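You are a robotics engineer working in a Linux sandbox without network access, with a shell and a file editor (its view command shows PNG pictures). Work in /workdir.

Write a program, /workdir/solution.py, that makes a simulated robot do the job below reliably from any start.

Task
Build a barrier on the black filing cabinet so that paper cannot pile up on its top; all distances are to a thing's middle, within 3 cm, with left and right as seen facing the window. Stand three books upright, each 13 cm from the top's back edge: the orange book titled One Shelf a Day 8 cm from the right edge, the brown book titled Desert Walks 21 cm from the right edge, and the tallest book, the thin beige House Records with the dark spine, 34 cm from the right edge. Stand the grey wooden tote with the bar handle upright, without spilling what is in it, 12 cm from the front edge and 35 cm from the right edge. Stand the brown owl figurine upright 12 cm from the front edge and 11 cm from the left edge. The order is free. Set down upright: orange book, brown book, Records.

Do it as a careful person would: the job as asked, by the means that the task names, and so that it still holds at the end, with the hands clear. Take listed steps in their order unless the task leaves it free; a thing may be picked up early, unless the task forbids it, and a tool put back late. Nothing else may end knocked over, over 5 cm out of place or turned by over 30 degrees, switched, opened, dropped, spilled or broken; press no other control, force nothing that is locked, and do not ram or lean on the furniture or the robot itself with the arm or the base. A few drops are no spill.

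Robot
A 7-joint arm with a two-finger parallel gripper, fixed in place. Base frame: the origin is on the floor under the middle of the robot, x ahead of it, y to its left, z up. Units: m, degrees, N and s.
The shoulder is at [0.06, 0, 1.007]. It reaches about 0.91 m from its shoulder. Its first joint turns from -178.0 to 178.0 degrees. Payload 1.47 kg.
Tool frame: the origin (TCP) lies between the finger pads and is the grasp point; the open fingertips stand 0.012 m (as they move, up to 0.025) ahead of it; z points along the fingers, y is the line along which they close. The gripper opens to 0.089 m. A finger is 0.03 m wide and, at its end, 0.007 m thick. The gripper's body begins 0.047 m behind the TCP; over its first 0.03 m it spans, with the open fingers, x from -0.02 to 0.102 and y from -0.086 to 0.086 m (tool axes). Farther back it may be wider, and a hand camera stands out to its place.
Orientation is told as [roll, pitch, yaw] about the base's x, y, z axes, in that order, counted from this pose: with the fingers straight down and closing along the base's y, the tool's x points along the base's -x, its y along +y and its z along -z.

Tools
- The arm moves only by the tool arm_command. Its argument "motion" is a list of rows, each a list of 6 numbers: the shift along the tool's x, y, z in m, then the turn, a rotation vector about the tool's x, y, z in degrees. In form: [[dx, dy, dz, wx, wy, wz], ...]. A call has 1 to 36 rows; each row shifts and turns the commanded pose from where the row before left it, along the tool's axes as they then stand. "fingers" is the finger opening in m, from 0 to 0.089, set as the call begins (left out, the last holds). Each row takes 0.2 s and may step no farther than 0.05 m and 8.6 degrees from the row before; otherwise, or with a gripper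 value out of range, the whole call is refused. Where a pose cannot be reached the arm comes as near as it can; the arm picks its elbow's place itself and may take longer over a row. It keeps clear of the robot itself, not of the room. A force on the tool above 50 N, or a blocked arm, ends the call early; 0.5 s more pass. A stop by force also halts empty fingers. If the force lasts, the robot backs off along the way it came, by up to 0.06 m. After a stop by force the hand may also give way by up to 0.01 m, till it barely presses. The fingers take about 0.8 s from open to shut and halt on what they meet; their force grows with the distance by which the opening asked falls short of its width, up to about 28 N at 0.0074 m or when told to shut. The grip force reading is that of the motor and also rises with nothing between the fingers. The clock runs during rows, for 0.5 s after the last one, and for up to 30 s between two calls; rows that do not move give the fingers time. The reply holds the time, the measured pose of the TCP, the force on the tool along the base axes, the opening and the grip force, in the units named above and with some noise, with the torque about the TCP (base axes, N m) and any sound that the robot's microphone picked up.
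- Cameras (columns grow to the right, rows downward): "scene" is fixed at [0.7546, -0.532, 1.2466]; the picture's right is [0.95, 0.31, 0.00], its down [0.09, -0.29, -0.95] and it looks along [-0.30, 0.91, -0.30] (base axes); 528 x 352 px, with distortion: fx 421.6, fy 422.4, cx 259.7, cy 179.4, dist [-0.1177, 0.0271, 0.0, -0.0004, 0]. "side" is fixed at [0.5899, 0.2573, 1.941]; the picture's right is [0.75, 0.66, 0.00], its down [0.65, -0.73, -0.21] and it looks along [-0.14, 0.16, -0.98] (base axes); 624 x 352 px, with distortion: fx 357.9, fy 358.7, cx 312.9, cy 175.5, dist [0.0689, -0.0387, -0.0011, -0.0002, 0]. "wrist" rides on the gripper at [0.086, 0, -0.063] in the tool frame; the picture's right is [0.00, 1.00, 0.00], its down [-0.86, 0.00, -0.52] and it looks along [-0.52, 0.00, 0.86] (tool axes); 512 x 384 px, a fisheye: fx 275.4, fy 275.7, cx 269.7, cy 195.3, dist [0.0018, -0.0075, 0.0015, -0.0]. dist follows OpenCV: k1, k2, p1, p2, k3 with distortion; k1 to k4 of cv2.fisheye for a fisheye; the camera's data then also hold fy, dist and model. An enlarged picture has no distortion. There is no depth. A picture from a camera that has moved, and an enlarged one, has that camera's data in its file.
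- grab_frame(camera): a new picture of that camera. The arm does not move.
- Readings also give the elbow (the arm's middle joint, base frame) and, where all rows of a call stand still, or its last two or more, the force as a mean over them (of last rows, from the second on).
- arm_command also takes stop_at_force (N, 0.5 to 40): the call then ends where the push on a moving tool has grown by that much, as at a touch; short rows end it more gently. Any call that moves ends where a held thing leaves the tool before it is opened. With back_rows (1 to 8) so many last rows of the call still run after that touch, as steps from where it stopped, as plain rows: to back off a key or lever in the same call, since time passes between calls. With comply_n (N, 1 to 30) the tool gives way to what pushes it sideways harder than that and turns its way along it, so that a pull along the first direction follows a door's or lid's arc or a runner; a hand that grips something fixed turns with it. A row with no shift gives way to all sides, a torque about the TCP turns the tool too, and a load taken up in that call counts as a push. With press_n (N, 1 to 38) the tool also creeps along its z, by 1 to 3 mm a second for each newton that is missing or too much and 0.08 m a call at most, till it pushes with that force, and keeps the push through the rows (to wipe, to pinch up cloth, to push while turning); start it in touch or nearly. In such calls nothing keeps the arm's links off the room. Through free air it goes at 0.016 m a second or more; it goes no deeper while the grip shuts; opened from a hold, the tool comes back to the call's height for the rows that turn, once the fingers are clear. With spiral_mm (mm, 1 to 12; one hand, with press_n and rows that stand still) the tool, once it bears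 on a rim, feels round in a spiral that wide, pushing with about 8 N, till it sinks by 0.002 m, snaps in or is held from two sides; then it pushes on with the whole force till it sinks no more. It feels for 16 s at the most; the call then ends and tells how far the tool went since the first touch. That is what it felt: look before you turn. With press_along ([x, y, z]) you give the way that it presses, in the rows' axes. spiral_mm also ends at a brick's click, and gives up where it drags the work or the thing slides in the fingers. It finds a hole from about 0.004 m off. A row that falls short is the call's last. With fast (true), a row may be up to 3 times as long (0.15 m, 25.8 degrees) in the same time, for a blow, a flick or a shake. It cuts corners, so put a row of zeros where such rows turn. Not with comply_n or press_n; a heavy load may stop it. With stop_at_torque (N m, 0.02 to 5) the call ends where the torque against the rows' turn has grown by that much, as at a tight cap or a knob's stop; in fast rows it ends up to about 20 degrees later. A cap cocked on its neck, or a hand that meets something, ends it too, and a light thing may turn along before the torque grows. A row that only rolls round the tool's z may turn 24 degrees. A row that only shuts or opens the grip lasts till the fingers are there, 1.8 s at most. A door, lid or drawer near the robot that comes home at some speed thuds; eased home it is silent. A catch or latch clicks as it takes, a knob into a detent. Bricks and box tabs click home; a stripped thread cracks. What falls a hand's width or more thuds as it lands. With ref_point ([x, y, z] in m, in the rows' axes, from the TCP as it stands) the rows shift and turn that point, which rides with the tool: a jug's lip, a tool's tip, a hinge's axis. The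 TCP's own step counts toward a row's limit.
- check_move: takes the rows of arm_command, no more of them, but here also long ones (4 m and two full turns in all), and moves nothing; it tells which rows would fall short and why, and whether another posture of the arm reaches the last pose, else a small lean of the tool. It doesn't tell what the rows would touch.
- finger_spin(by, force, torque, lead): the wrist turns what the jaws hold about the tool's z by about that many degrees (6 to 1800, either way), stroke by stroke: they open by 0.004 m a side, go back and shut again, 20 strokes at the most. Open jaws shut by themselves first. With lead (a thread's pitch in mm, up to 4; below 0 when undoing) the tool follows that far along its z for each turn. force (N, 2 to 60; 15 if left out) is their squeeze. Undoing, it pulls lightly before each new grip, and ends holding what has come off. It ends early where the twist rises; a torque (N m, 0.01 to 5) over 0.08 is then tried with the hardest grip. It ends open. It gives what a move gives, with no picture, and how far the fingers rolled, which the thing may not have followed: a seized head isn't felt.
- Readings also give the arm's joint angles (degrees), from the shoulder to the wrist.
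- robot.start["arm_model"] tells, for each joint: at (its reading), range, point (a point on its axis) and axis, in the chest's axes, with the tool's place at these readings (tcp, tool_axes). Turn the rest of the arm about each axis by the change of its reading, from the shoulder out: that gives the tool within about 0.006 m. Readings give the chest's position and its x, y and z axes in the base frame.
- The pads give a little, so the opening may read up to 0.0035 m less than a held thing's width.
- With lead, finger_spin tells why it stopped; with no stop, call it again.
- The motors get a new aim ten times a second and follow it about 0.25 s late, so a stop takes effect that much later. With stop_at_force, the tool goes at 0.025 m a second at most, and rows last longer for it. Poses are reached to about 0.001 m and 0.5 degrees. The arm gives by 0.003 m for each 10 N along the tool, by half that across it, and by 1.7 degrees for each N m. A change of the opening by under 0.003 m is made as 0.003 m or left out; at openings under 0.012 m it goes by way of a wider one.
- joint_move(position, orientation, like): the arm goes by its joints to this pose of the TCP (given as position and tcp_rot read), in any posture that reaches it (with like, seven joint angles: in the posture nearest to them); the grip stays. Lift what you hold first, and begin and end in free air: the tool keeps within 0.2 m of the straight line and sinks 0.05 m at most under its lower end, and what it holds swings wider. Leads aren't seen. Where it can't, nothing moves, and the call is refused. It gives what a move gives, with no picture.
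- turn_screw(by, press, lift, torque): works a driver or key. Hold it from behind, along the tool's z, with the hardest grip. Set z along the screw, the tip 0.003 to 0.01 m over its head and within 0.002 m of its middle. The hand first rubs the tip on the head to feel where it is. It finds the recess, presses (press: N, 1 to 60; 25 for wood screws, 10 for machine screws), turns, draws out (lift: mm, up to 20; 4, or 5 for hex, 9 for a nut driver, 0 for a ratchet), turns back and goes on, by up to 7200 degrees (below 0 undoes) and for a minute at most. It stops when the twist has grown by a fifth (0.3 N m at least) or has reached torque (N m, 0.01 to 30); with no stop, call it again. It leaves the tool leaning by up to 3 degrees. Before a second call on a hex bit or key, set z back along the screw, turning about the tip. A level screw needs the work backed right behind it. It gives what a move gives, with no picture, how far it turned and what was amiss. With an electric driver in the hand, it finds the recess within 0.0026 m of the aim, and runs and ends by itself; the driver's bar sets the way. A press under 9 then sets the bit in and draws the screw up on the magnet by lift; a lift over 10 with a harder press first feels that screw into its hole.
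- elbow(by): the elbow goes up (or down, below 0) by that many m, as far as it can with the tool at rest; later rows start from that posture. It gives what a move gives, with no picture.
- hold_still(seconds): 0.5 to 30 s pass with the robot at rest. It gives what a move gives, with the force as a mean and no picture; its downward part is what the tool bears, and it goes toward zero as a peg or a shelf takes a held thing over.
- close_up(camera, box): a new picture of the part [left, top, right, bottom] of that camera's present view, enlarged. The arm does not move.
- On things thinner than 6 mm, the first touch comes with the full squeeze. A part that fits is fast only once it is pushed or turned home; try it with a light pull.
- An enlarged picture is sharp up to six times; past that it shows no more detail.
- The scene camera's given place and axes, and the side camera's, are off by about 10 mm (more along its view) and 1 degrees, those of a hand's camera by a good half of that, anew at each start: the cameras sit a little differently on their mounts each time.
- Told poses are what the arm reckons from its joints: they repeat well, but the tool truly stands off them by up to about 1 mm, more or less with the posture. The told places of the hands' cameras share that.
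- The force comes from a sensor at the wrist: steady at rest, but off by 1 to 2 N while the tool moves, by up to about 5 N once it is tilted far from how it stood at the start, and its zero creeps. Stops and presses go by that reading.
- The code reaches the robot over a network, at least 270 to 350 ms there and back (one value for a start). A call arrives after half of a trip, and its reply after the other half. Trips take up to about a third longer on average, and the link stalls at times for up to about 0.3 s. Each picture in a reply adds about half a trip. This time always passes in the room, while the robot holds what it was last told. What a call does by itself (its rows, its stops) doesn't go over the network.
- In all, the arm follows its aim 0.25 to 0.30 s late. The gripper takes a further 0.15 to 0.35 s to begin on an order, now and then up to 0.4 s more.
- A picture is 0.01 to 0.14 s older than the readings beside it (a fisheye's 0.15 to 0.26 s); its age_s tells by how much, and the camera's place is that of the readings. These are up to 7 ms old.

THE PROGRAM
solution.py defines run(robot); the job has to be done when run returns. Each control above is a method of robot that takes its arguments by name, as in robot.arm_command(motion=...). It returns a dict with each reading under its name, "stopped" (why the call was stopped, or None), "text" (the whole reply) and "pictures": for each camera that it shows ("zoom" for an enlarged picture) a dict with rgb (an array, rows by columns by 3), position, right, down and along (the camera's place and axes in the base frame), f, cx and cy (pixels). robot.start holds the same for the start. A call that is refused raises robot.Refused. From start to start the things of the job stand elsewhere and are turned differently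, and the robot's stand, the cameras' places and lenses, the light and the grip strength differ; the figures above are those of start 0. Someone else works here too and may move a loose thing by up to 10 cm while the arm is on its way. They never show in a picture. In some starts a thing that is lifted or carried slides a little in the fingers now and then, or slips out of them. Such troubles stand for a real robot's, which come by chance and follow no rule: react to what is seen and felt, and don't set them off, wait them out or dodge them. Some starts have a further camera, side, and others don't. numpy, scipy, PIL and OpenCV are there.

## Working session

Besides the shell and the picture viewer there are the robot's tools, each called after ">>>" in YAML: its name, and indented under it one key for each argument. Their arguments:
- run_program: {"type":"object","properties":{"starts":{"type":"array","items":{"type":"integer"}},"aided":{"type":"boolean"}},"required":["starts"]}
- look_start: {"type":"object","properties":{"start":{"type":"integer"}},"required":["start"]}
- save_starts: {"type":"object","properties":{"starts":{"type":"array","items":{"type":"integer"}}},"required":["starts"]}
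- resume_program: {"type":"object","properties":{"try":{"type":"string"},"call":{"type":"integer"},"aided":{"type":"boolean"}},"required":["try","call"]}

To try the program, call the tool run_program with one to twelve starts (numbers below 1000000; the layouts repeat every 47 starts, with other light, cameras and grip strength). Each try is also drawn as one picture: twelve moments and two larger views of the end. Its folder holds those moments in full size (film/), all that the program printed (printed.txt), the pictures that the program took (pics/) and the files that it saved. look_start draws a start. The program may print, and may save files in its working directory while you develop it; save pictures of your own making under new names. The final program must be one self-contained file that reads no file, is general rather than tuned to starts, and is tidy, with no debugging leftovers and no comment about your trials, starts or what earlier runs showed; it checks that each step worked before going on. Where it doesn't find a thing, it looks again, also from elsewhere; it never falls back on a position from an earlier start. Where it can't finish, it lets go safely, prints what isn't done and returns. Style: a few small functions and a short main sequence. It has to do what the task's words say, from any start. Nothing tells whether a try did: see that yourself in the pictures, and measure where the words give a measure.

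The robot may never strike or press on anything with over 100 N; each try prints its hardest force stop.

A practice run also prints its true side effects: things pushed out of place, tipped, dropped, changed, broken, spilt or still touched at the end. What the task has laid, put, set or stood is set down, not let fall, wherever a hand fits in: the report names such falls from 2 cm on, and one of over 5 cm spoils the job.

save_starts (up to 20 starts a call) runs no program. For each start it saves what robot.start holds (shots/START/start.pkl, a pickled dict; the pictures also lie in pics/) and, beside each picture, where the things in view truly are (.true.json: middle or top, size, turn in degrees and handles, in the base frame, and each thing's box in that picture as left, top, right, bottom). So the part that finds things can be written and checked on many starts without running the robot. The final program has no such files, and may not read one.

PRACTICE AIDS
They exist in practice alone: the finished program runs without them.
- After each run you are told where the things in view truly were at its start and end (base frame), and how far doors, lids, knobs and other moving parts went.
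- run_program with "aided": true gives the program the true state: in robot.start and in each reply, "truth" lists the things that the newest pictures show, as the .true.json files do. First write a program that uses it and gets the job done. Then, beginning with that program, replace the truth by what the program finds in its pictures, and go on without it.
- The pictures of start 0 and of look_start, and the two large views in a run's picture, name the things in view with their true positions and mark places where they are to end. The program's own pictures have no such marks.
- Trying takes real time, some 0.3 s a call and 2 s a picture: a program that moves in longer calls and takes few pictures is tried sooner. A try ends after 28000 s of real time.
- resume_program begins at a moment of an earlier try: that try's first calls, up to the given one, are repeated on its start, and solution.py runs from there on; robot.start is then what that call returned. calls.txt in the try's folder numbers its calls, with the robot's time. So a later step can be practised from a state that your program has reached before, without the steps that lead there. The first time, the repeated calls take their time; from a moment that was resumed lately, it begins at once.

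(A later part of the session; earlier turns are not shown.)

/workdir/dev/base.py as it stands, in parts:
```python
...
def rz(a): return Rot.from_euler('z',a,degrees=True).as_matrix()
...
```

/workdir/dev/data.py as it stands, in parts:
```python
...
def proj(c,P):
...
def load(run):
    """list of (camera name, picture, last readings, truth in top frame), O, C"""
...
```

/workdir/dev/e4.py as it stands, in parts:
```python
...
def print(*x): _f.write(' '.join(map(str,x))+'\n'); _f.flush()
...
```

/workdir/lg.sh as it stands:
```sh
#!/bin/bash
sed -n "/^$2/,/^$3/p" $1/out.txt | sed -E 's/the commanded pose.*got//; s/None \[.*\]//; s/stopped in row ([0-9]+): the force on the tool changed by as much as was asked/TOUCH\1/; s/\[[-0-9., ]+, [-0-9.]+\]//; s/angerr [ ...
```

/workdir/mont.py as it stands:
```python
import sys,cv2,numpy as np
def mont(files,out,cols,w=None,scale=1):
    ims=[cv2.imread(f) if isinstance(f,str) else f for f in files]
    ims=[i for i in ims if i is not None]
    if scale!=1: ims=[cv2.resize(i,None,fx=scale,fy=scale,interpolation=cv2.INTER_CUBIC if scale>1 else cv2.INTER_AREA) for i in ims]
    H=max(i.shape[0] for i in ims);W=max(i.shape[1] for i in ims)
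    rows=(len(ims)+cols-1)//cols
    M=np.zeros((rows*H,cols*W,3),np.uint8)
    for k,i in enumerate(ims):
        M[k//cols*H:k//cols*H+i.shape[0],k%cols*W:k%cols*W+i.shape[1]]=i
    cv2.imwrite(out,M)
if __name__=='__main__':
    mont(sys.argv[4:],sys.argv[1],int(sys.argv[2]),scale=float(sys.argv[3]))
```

View /workdir/v/sv_007_start1.png

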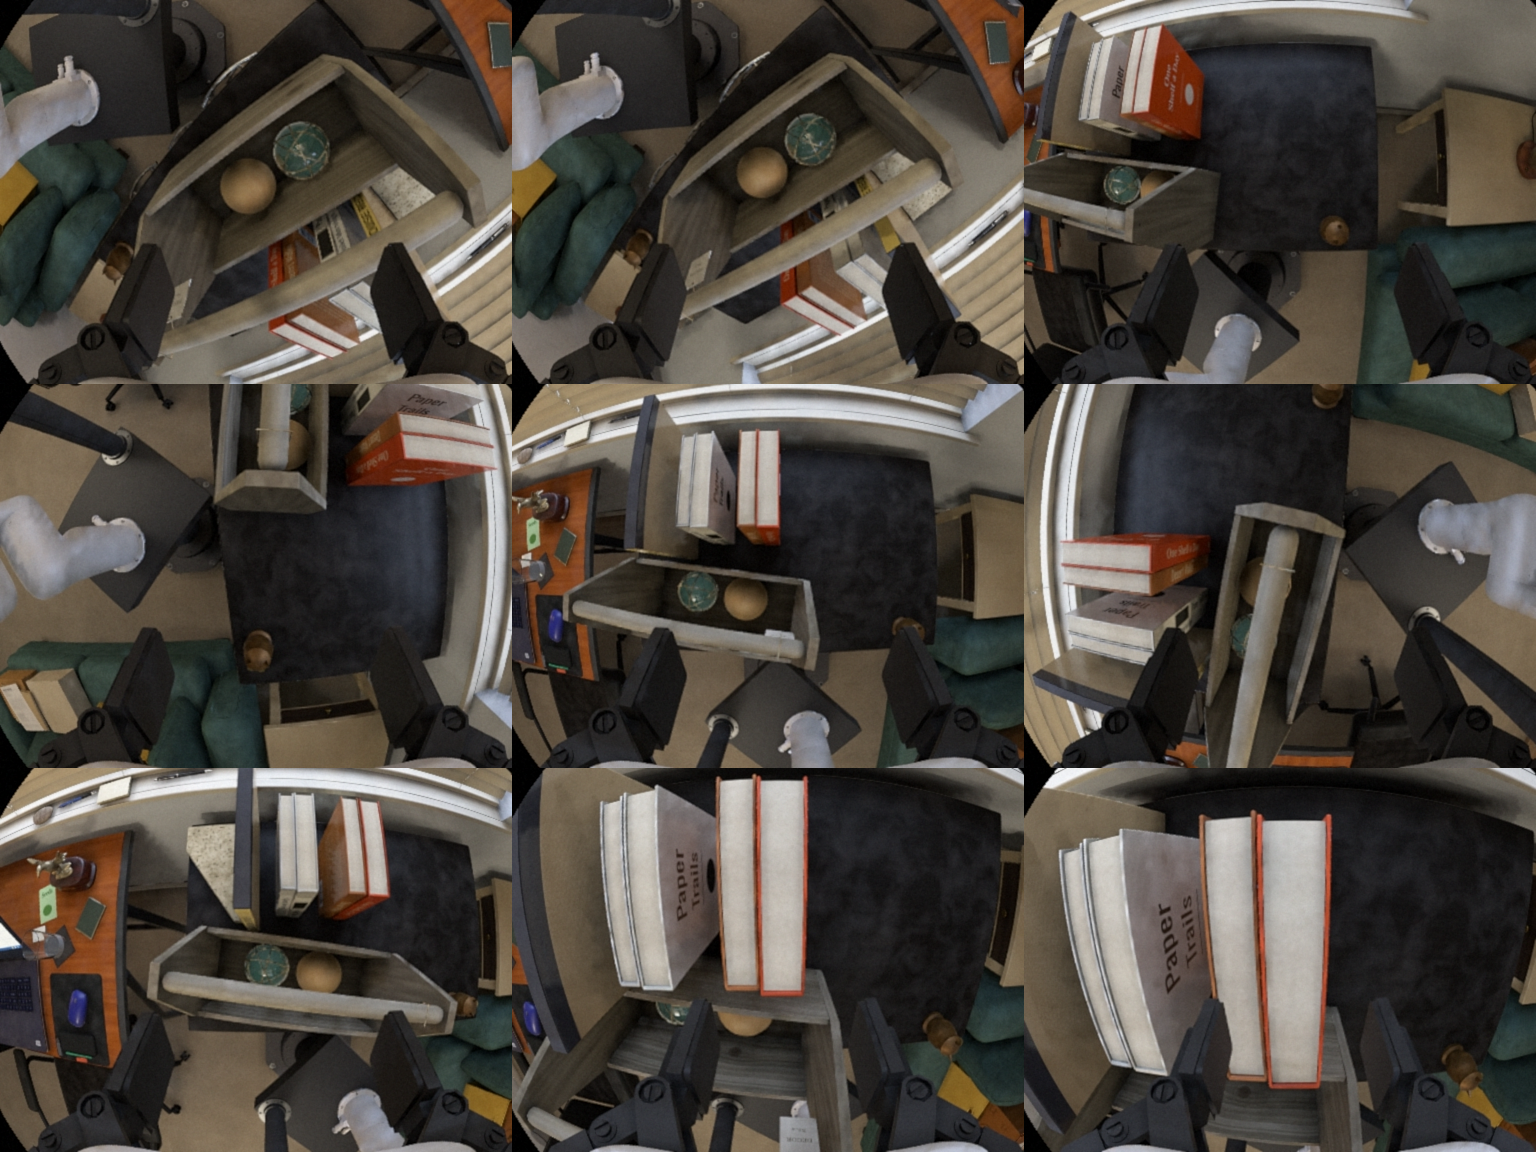

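```bash
cd /workdir; for r in runs/007_start1 runs/007_start3 runs/007_start19 runs/007_start25; do echo $r; ./lg.sh $r TOTE RECORD; done; python3 - <<'E'
import json,glob,pickle,numpy as np,os
o=[]
for s in sorted(int(x) for x in os.listdir('shots')):
    if not os.path.exists(f'shots/{s}/start.pkl'): continue
    d=pickle.load(open(f'shots/{s}/start.pkl','rb'))
    th=[t for f in glob.glob(f'shots/{s}/pics/*.true.json') for t in json.load(open(f))['things']]
    top=[t for t in th if t['name'].startswith('filing cabinet top')][0]
    p=np.array(d['position'][:2])-[.06,0]; c=np.array(top['top'][:2])-[.06,0]
    o.append((s,round(np.degrees(np.arctan2(p[1],p[0]))),round(np.hypot(*p),2),round(np.degrees(np.arctan2(c[1],c[0]))),round(d['tcp_rot'][2]),len(d['pictures'])))
print(o)
E
```

```text
runs/007_start1
TOTE
go [-0.1541 -0.1273 0.42 ] at [-0.1542 -0.1264 0.4211] F [0.1 0.1 0.1] T [-0.02 0.01 -0.01] op 0.0887 0.1 137.9
go [-0.1541 -0.1273 0.42 ] at [-0.1543 -0.1278 0.42 ] F [-0. 0.1 0.3] T [-0.03 -0. 0. ] op 0.0887 0.0 139.4
go [-0.1541 -0.1273 0.335 ] at [-0.1543 -0.1278 0.3347] F [ 0. -0.1 0.2] T [ 0.01 -0.01 -0.01] op 0.0887 0.0 143.7
grip 0.0 at [-0.1543 -0.1276 0.3351] F [-0.3 1. 0.2] T [-0.16 0.1 -0.03] op 0.0216 28.0 None 145.7
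go [-0.1543 -0.1276 0.3501] at [-0.1544 -0.1267 0.3483] F [ -0.1 -0.4 -14.5] T [-0.08 -0.02 0. ] op 0.0216 27.9 147.3
 * tote [-0.156 -0.129 0.189] -8.0 1
 * wball [-0.1 -0.117 0.071] 32.0 18
 * gball [-0.208 -0.102 0.071] 32.0 18
go [ 0.08 -0.135 0.35 ] at [ 0.0789 -0.1365 0.3516] F [ -0.1 -0.1 -13.7] T [-0.04 0.05 0. ] op 0.0216 27.9 153.4
 * tote [ 0.08 -0.136 0.191] -1.0 0
 * wball [ 0.148 -0.118 0.073] 34.0 33
 * gball [ 0.035 -0.115 0.073] 71.0 30
go [ 0.0789 -0.1365 0.3116] at [ 0.0794 -0.1357 0.3353] F [ -0.2 -0.2 -10.4] T [-0.03 0.03 -0.01] op 0.0216 27.8 TOUCH8; 156.4
grip 0.089 at [ 0.08 -0.1364 0.3339] F [-0.1 0.1 0.2] T [-0.01 -0.01 0. ] op 0.0887 0.0 None 159.0
go [ 0.0798 -0.137 0.4139] at [ 0.0801 -0.1365 0.4136] F [0.1 0.1 0. ] T [-0.02 0.02 -0.01] op 0.0887 0.0 160.2
 * tote [ 0.079 -0.136 0.175] -1.0 0
 * wball [ 0.147 -0.116 0.057] 34.0 33
 * gball [ 0.034 -0.115 0.057] 71.0 29
RECORD
runs/007_start3
TOTE
go [-0.1541 -0.1273 0.42 ] at [-0.1534 -0.1273 0.4226] F [0.3 0.4 0.2] T [-0.06 0.02 0. ] op 0.0888 0.1 140.6
go [-0.1541 -0.1273 0.42 ] at [-0.1546 -0.1276 0.4191] F [0.3 0.4 0.4] T [-0.08 0.04 0. ] op 0.0888 0.1 142.1
go [-0.1541 -0.1273 0.335 ] at [-0.1537 -0.1269 0.3356] F [0.3 0.3 0.3] T [-0.05 0.04 0. ] op 0.0888 0.0 146.3
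grip 0.0 at [-0.1539 -0.1278 0.3352] F [ 0.8 -2.8 0.4] T [-0.03 0.07 0.03] op 0.0215 28.2 None 148.6
go [-0.1539 -0.1278 0.3502] at [-0.1547 -0.1269 0.3507] F [ 0.4 0.8 -13.7] T [-0.13 0.13 0. ] op 0.0215 28.1 151.0
 * tote [-0.155 -0.127 0.19 ] -8.0 0
 * wball [-0.098 -0.115 0.072] 26.0 17
 * gball [-0.206 -0.099 0.072] 25.0 17
go [ 0.08 -0.135 0.35 ] at [ 0.0799 -0.1366 0.3508] F [ 0.6 0.8 -13.6] T [-0.12 0.02 0.12] op 0.0215 28.0 156.5
 * tote [ 0.08 -0.136 0.19 ] -1.0 0
 * wball [ 0.116 -0.116 0.073] 29.0 11
 * gball [ 0.004 -0.116 0.072] 34.0 15
go [ 0.0799 -0.1366 0.3108] at [ 0.0805 -0.1356 0.3354] F [ 0.5 0.4 -11.2] T [-0.13 0.01 0.01] op 0.0215 27.9 TOUCH7; 159.2
grip 0.089 at [ 0.0797 -0.1361 0.3342] F [0.3 0.6 0.4] T [-0.11 0.03 0.01] op 0.0888 0.0 None 161.8
go [ 0.0797 -0.1365 0.4142] at [ 0.08 -0.1363 0.4143] F [0.4 0.7 0.1] T [-0.13 0.07 0.01] op 0.0888 0.1 163.1
 * tote [ 0.08 -0.135 0.175] -1.0 0
 * wball [ 0.113 -0.116 0.057] 27.0 14
 * gball [ 0.001 -0.115 0.057] 34.0 17
RECORD
runs/007_start19
TOTE
go [-0.1556 -0.1273 0.42 ] at [-0.1556 -0.1277 0.4202] F [ 0.2 -0.2 0.3] T [0.03 0.03 0. ] op 0.0888 0.0 138.8
go [-0.1556 -0.1273 0.42 ] at [-0.1547 -0.1266 0.4201] F [ 0.2 -0.1 0.1] T [0.01 0.04 0. ] op 0.0888 0.1 140.5
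go [-0.1556 -0.1273 0.335 ] at [-0.1554 -0.1274 0.335 ] F [ 0.1 -0.1 0.2] T [0.01 0.01 0.01] op 0.0888 0.0 144.8
grip 0.0 at [-0.1555 -0.1273 0.3352] F [0.1 0. 0.3] T [ 0.04 -0.04 0.02] op 0.0216 28.2 None 147.1
go [-0.1555 -0.1273 0.3502] at [-0.1554 -0.1275 0.35 ] F [ 0.4 0.6 -12.9] T [ 0.06 0.04 -0.01] op 0.0216 27.4 148.8
 * tote [-0.156 -0.129 0.189] -8.0 0
 * wball [-0.099 -0.116 0.071] 28.0 18
 * gball [-0.207 -0.101 0.071] 29.0 18
go [ 0.08 -0.135 0.35 ] at [ 0.0795 -0.1353 0.3485] F [ -0.1 -0.3 -13.4] T [0.01 0.15 0.03] op 0.0216 27.4 154.2
 * tote [ 0.08 -0.136 0.188] 0.0 0
 * wball [ 0.151 -0.115 0.069] 20.0 35
 * gball [ 0.04 -0.115 0.07 ] 57.0 37
go [ 0.0795 -0.1353 0.3085] at [ 0.0792 -0.1348 0.3353] F [ 0.1 -0.5 -10.3] T [-0. 0.11 0.1 ] op 0.0216 27.9 TOUCH7; 157.0
grip 0.089 at [ 0.0793 -0.1347 0.3351] F [0.4 0.1 0.1] T [-0. 0.06 0.01] op 0.0888 0.1 None 158.9
go [ 0.0793 -0.1354 0.4151] at [ 0.0799 -0.1352 0.415 ] F [0.1 0. 0. ] T [0.01 0.02 0.01] op 0.0888 0.1 160.3
 * tote [ 0.08 -0.135 0.175] 0.0 0
 * wball [ 0.196 -0.115 0.057] 110.0 87
 * gball [ 0.102 -0.115 0.057] 130.0 102
RECORD
runs/007_start25
TOTE
go [-0.1549 -0.1266 0.42 ] at [-0.1553 -0.126 0.4203] F [-0.5 0.4 -0.2] T [-0.02 -0.04 0. ] op 0.0888 0.0 141.8
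go [-0.1549 -0.1266 0.42 ] at [-0.1549 -0.1259 0.4201] F [-0. 0.1 0.1] T [-0.02 0.01 0. ] op 0.0888 0.1 143.4
go [-0.1549 -0.1266 0.335 ] at [-0.1549 -0.127 0.3341] F [ 0. 0. -0.1] T [-0.01 0.01 0. ] op 0.0888 0.1 147.7
grip 0.0 at [-0.1549 -0.1265 0.3343] F [0.1 2.2 0.5] T [-0.21 0.05 0.09] op 0.0216 27.8 None 150.6
go [-0.1549 -0.1265 0.3493] at [-0.1547 -0.127 0.3491] F [ -0.1 0.1 -13.9] T [-0.07 0.04 -0.01] op 0.0216 27.6 153.1
 * tote [-0.154 -0.129 0.19 ] -8.0 0
 * wball [-0.098 -0.116 0.071] 30.0 17
 * gball [-0.205 -0.1 0.071] 30.0 18
go [ 0.08 -0.135 0.35 ] at [ 0.0791 -0.135 0.3487] F [ -0.6 -0.2 -13.7] T [-0.01 0.06 0.01] op 0.0216 27.4 158.4
 * tote [ 0.078 -0.136 0.189] 0.0 1
 * wball [ 0.163 -0.115 0.07 ] 91.0 56
 * gball [ 0.061 -0.116 0.071] 99.0 64
go [ 0.0791 -0.135 0.3087] at [ 0.0794 -0.1343 0.3389] F [ 0.1 0.3 -13.8] T [-0.04 0.15 0. ] op 0.0216 27.5 TOUCH5; 160.8
grip 0.089 at [ 0.0793 -0.1341 0.3382] F [0. 0. 0.1] T [ 0. 0. -0.01] op 0.0888 0.1 None 163.5
go [ 0.0793 -0.1343 0.4182] at [ 0.0792 -0.1346 0.4179] F [ 0.1 0.1 -0.3] T [-0.01 0.01 -0.02] op 0.0888 0.0 164.9
 * tote [ 0.074 -0.135 0.175] 0.0 0
 * wball [ 0.19 -0.113 0.057] 138.0 86
 * gball [ 0.093 -0.114 0.057] 159.0 96
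RECORD
[(0, 10, np.float64(0.33), 45, 0, 3), (1, 87, np.float64(0.41), 51, 0, 3), (2, 56, np.float64(0.5), 45, 0, 3), (3, 23, np.float64(0.26), 51, 0, 3), (4, 2, np.float64(0.33), 50, 0, 3), (6, 33, np.float64(0.27), 45, 0, 3), (7, 37, np.float64(0.48), 45, 0, 3), (8, 16, np.float64(0.34), 51, 0, 3), (9, 44, np.float64(0.42), 55, 0, 3), (10, 87, np.float64(0.37), 55, 0, 3), (11, 6, np.float64(0.36), 54, 0, 3), (12, 89, np.float64(0.39), 45, 0, 3), (13, -5, np.float64(0.33), 45, 0, 3), (14, 27, np.float64(0.41), 50, 0, 3), (15, 6, np.float64(0.33), 50, 0, 3), (16, 29, np.float64(0.46), 51, 0, 3), (18, 15, np.float64(0.31), 50, 0, 3), (19, 16, np.float64(0.37), 50, 0, 3), (20, 84, np.float64(0.45), 45, 0, 3), (21, 92, np.float64(0.45), 45, 0, 3), (22, 52, np.float64(0.49), 50, 0, 3), (23, 86, np.float64(0.38), 56, 0, 3), (24, 95, np.float64(0.39), 55, 0, 3), (25, 64, np.float64(0.45), 50, 0, 3), (26, 93, np.float64(0.39), 51, 0, 3), (27, 97, np.float64(0.38), 51, 0, 3), (28, 71, np.float64(0.37), 55, 0, 3), (29, 39, np.float64(0.39), 51, 0, 3), (30, 6, np.float64(0.35), 50, 0, 3), (31, 59, np.float64(0.35), 50, 0, 3), (32, 44, np.float64(0.37), 54, 0, 3), (33, 10, np.float64(0.35), 50, 0, 3), (34, 65, np.float64(0.36), 45, 0, 3), (35, 36, np.float64(0.41), 50, 0, 3), (36, 99, np.float64(0.37), 50, 0, 3), (37, 78, np.float64(0.43), 55, 0, 3), (38, 73, np.float64(0.46), 45, 0, 3), (39, 84, np.float64(0.36), 50, 0, 3), (40, 3, np.float64(0.31), 50, 0, 3), (41, 55, np.float64(0.42), 45, 0, 3), (42, 56, np.float64(0.5), 50, 0, 3), (43, 26, np.float64(0.27), 50, 0, 3), (45, 89, np.float64(0.39), 50, 0, 3), (46, 94, np.float64(0.43), 50, 0, 3), (52, 99, np.float64(0.47), 50, 0, 3), (64, 87, np.float64(0.39), 45, 0, 3), (1000, 68, np.float64(0.4), 45, 0, 3), (20001, 54, np.float64(0.42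), 51, 0, 3), (300002, 3, np.float64(0.33), 51, 0, 3)]
```

```bash
cd /workdir; cat > dev/orth.py <<'E'
import sys; sys.path.insert(0,'/workdir'); exec(open('/workdir/dev/data.py').read())
from mont import mont
def ortho(c,O,C,z,cell=.002,lim=(.5,.34)):
    u=np.arange(-lim[0],lim[0],cell);v=np.arange(lim[1],-lim[1],-cell)
    U,V=np.meshgrid(u,v);P=np.c_[U.ravel(),V.ravel(),np.full(U.size,z)]@C.T+O
    px=proj(c,P).reshape(*U.shape,2).astype(np.float32)
    return cv2.remap(c['rgb'],px[...,0],px[...,1],cv2.INTER_LINEAR)
if __name__=='__main__':
    ims=[]
    for run in sys.argv[2:]:
        pics,O,C,log=load(run)
        w=[p for c,p,_,_ in pics if c=='wrist']
        for i in (2,4,6): ims.append(ortho(w[i],O,C,float(sys.argv[1]))[...,::-1])
    mont(ims,'/workdir/v/o.png',3)
E
python3 dev/orth.py 0.243 007_start3 007_start13 007_start25 007_start28
```

```text
(no output)
```

View /workdir/v/o.png

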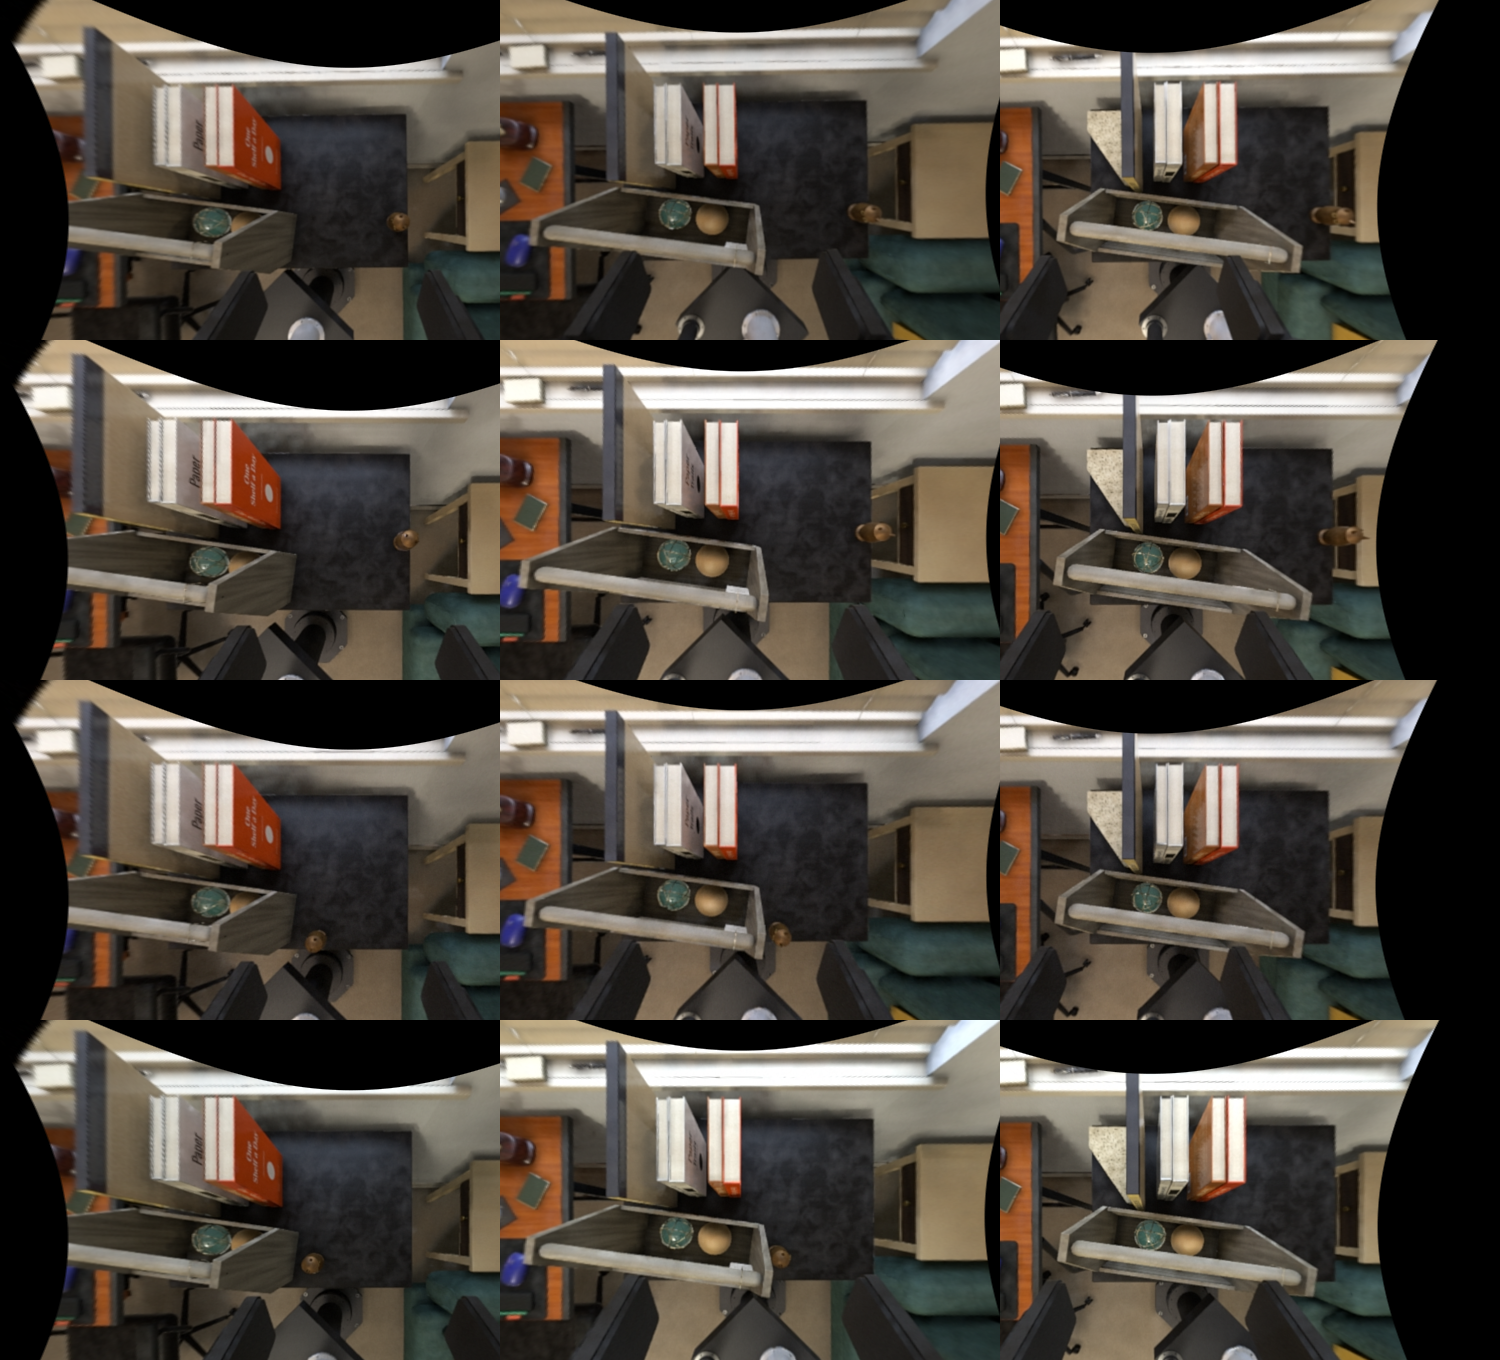

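```bash
cd /workdir; cat > dev/col.py <<'E'
import sys,os; sys.path.insert(0,'/workdir'); exec(open('/workdir/dev/data.py').read())
from mont import mont
def patch(c,O,C,T,z,l,w,cell=.001):
    u=np.arange(-w,w,cell);v=np.arange(l,-l,-cell)
    U,V=np.meshgrid(u,v);P=(np.c_[U.ravel(),V.ravel(),np.zeros(U.size)]@rz(T[3]).T+[T[0],T[1],z])@C.T+O
    px=proj(c,P).reshape(*U.shape,2).astype(np.float32)
    return cv2.remap(c['rgb'],px[...,0],px[...,1],cv2.INTER_CUBIC)
ims=[];im2=[]
for run in ['007_start%d'%i for i in (1,3,7,13,19,23,25,28)]:
    pics,O,C,log=load(run)
    w=[(p,t) for c,p,_,t in pics if c=='wrist']
    print(run,[np.percentile(p['rgb'].reshape(-1,3),[50,98],axis=0).astype(int).tolist() for p,t in w[2:7:2]])
    # owl views
    k=0
    for p,t in w:
        q=proj(p,t['owl'][:3]@C.T+O)[0] if 'owl' in t else None
        if q is None: continue
        d=np.linalg.norm(t['owl'][:3]@C.T+O-p['position'])
        if 40<q[0]<470 and 40<q[1]<340 and d<.62 and k<12:
            r=int(.075/d*275); M=np.array([[60/r,0,60-q[0]*60/r],[0,60/r,60-q[1]*60/r]])
            ims.append(cv2.warpAffine(p['rgb'],M,(120,120),flags=cv2.INTER_CUBIC)[...,::-1]);k+=1
    ims+= [np.zeros((120,120,3),np.uint8)]*(12-k)
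mont(ims,'/workdir/v/o.png',12)
E
python3 dev/col.py
```

```text
007_start1 [[[52, 48, 43], [200, 195, 190]], [[61, 57, 49], [211, 212, 214]], [[72, 63, 51], [225, 227, 227]]]
007_start3 [[[59, 55, 48], [217, 210, 202]], [[68, 60, 50], [216, 213, 208]], [[85, 73, 58], [248, 245, 240]]]
007_start7 [[[56, 55, 50], [214, 219, 216]], [[67, 63, 56], [222, 230, 230]], [[81, 75, 63], [246, 253, 253]]]
007_start13 [[[63, 59, 52], [232, 224, 215]], [[80, 73, 62], [254, 253, 249]], [[85, 73, 59], [246, 244, 240]]]
007_start19 [[[55, 50, 44], [216, 206, 196]], [[71, 63, 54], [249, 245, 242]], [[72, 61, 49], [241, 238, 234]]]
007_start23 [[[56, 54, 49], [223, 219, 210]], [[67, 63, 55], [242, 244, 241]], [[67, 60, 48], [220, 222, 219]]]
007_start25 [[[60, 55, 49], [227, 220, 214]], [[75, 66, 57], [245, 241, 239]], [[80, 69, 55], [240, 236, 234]]]
007_start28 [[[56, 54, 47], [212, 206, 195]], [[74, 70, 61], [255, 255, 255]], [[88, 76, 61], [255, 255, 254]]]
```

View /workdir/v/o.png

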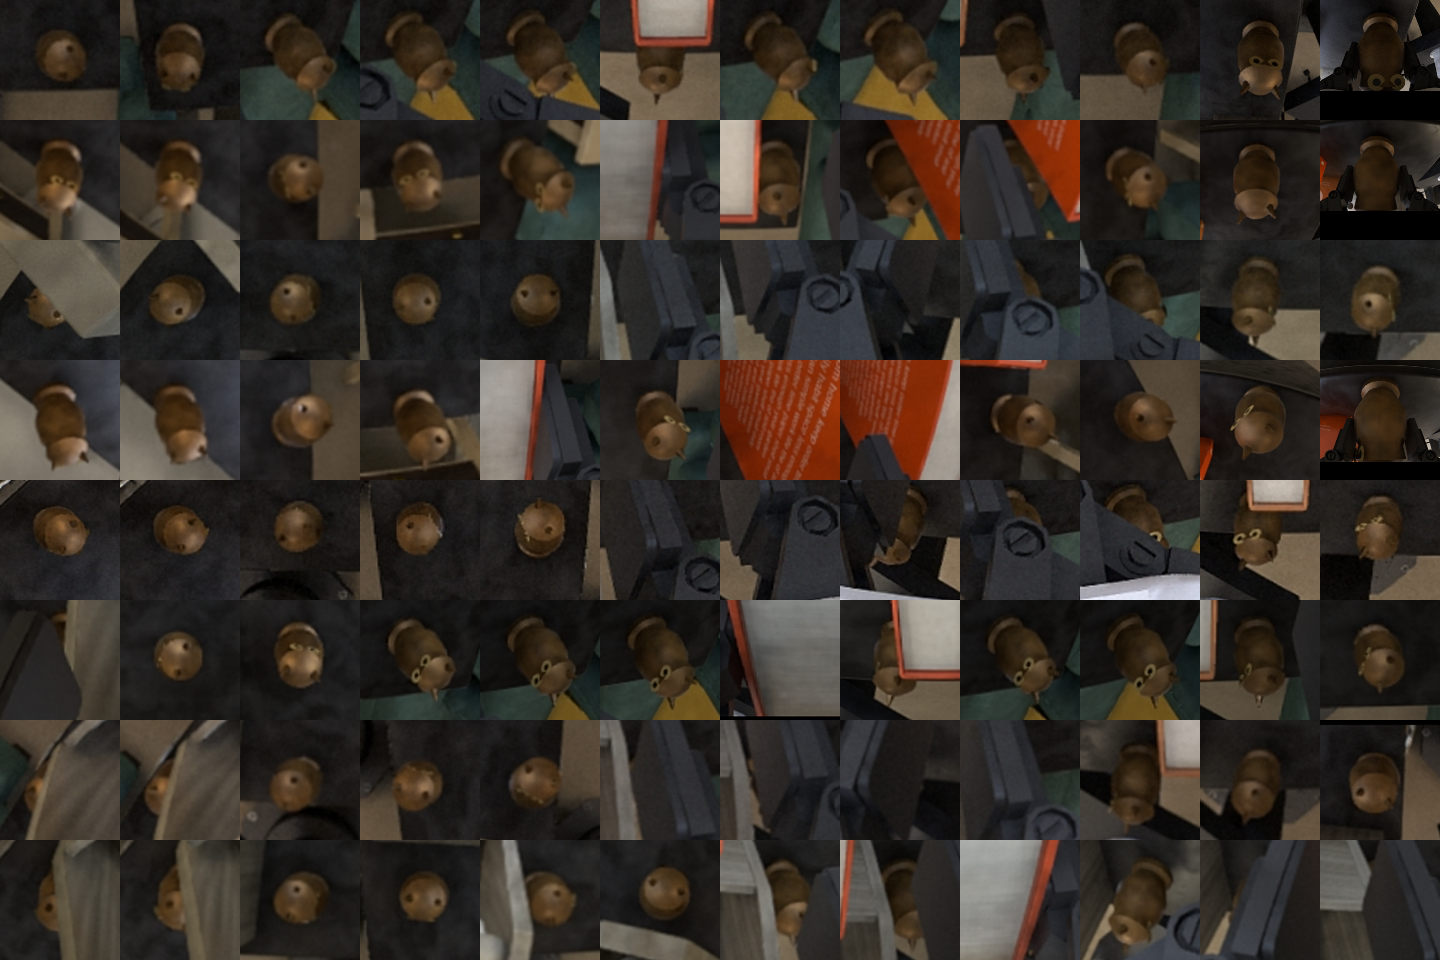

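```bash
cd /workdir; cat > dev/col2.py <<'E'
import sys,os; sys.path.insert(0,'/workdir'); exec(open('/workdir/dev/data.py').read())
from mont import mont
def tone(rgb):
    r,g,b=np.log(rgb.astype(np.float32)+8).transpose(2,0,1)
    return np.dstack([(r+g+b)/3,r-g,g-b])
def patch(c,O,C,T,z,l,w,cell=.001):
    u=np.arange(-w,w,cell);v=np.arange(l,-l,-cell)
    U,V=np.meshgrid(u,v);P=(np.c_[U.ravel(),V.ravel(),np.zeros(U.size)]@rz(T[3]).T+[T[0],T[1],z])@C.T+O
    px=proj(c,P).reshape(*U.shape,2).astype(np.float32)
    return cv2.remap(c['rgb'],px[...,0],px[...,1],cv2.INTER_CUBIC)
ims=[]
np.set_printoptions(precision=2,suppress=True,linewidth=200)
S={}
for run in ['007_start%d'%i for i in (1,3,7,13,19,23,25,28)]:
    pics,O,C,log=load(run)
    w=[(p,t) for c,p,_,t in pics if c=='wrist']
    for i,(p,t) in enumerate(w[2:9]):
        t=w[6][1]
        for n,z,l,ww in [('orange',.245,.06,.003),('record',.305,.06,.002),('tote',.335,.002,.08),('owl',.05,.02,.02)]:
            a=tone(patch(p,O,C,t[n],z,l,ww)).reshape(-1,3)
            S.setdefault((n,i),[]).append(np.median(a,0))
        a=tone(patch(p,O,C,[.2,.1,0,0],0,.1,.1)).reshape(-1,3); S.setdefault(('top',i),[]).append(np.percentile(a,90,axis=0))
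    if run[-2:] in('t3','13','28'):
      for p,t in w[2:9]:
        ims.append(cv2.resize(patch(p,O,C,[-.14,.1,0,0],.244,.11,.13),None,fx=.85,fy=.85)[...,::-1])
for k in sorted(S): print(k,np.median(S[k],0),np.min(S[k],0),np.max(S[k],0))
mont(ims,'/workdir/v/o.png',7)
E
python3 dev/col2.py
```

```text
('orange', 0) [5.37 0.04 0.06] [ 5.29 -0.    0.04] [5.43 0.06 0.07]
('orange', 1) [5.38 0.04 0.06] [ 5.22 -0.01  0.04] [5.46 0.06 0.07]
('orange', 2) [5.38 0.03 0.05] [ 5.26 -0.01  0.04] [5.49 0.05 0.07]
('orange', 3) [5.33 0.03 0.05] [ 4.84 -0.01  0.04] [5.46 0.39 0.1 ]
('orange', 4) [5.41 0.04 0.05] [ 5.3  -0.01  0.04] [5.46 0.08 0.07]
('orange', 5) [5.33 0.03 0.05] [ 5.28 -0.01  0.04] [5.46 0.05 0.07]
('orange', 6) [5.25 0.03 0.05] [ 5.2  -0.01  0.03] [5.33 0.05 0.07]
('owl', 0) [4.13 0.29 0.45] [3.91 0.23 0.42] [4.37 0.31 0.47]
('owl', 1) [4.21 0.28 0.44] [3.68 0.23 0.39] [4.44 0.37 0.65]
('owl', 2) [4.17 0.27 0.43] [3.79 0.03 0.  ] [4.39 0.32 0.52]
('owl', 3) [3.88 0.29 0.45] [2.08 0.   0.  ] [4.13 0.33 0.55]
('owl', 4) [4.18 0.18 0.3 ] [3.78 0.03 0.07] [4.98 0.33 0.57]
('owl', 5) [3.97 0.24 0.47] [ 3.83 -0.04 -0.06] [4.03 0.3  0.52]
('owl', 6) [3.79 0.25 0.45] [ 3.63 -0.07 -0.11] [3.91 0.31 0.5 ]
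('record', 0) [ 4.31  0.01 -0.07] [ 4.17 -0.05 -0.1 ] [4.45 0.03 0.  ]
('record', 1) [2.08 0.   0.  ] [2.08 0.   0.  ] [2.08 0.   0.  ]
('record', 2) [ 4.43 -0.01 -0.09] [ 4.36 -0.05 -0.11] [ 4.54  0.01 -0.07]
('record', 3) [ 4.48 -0.01 -0.08] [ 4.19 -0.06 -0.11] [4.78 0.05 0.04]
('record', 4) [ 4.53 -0.01 -0.1 ] [ 4.41 -0.06 -0.12] [ 4.58  0.   -0.08]
('record', 5) [ 4.26  0.   -0.06] [ 3.7  -0.04 -0.1 ] [4.44 0.04 0.  ]
('record', 6) [2.08 0.   0.  ] [2.08 0.   0.  ] [2.08 0.   0.  ]
('top', 0) [ 4.24  0.02 -0.05] [ 4.14 -0.02 -0.06] [ 4.32  0.05 -0.02]
('top', 1) [ 4.36  0.02 -0.05] [ 4.2  -0.02 -0.06] [4.46 0.06 0.  ]
('top', 2) [ 4.04  0.05 -0.02] [ 3.91  0.   -0.03] [4.19 0.08 0.  ]
('top', 3) [ 4.33  0.02 -0.04] [ 4.23 -0.02 -0.05] [ 4.46  0.04 -0.03]
('top', 4) [3.98 0.06 0.  ] [3.85 0.   0.  ] [4.15 0.09 0.03]
('top', 5) [3.81 0.07 0.01] [3.75 0.03 0.  ] [4.   0.1  0.04]
('top', 6) [3.73 0.08 0.04] [3.65 0.03 0.03] [3.79 0.11 0.06]
('tote', 0) [5.01 0.03 0.06] [4.01 0.01 0.03] [5.1 0.1 0.2]
('tote', 1) [2.08 0.   0.  ] [2.08 0.   0.  ] [2.08 0.   0.  ]
('tote', 2) [5.04 0.03 0.06] [4.35 0.   0.04] [5.15 0.08 0.13]
('tote', 3) [4.95 0.06 0.12] [4.85 0.02 0.06] [5.07 0.1  0.17]
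('tote', 4) [5.08 0.03 0.08] [4.09 0.01 0.03] [5.13 0.09 0.16]
('tote', 5) [2.08 0.   0.  ] [2.08 0.   0.  ] [2.08 0.   0.  ]
('tote', 6) [2.08 0.   0.  ] [2.08 0.   0.  ] [2.08 0.   0.  ]
```

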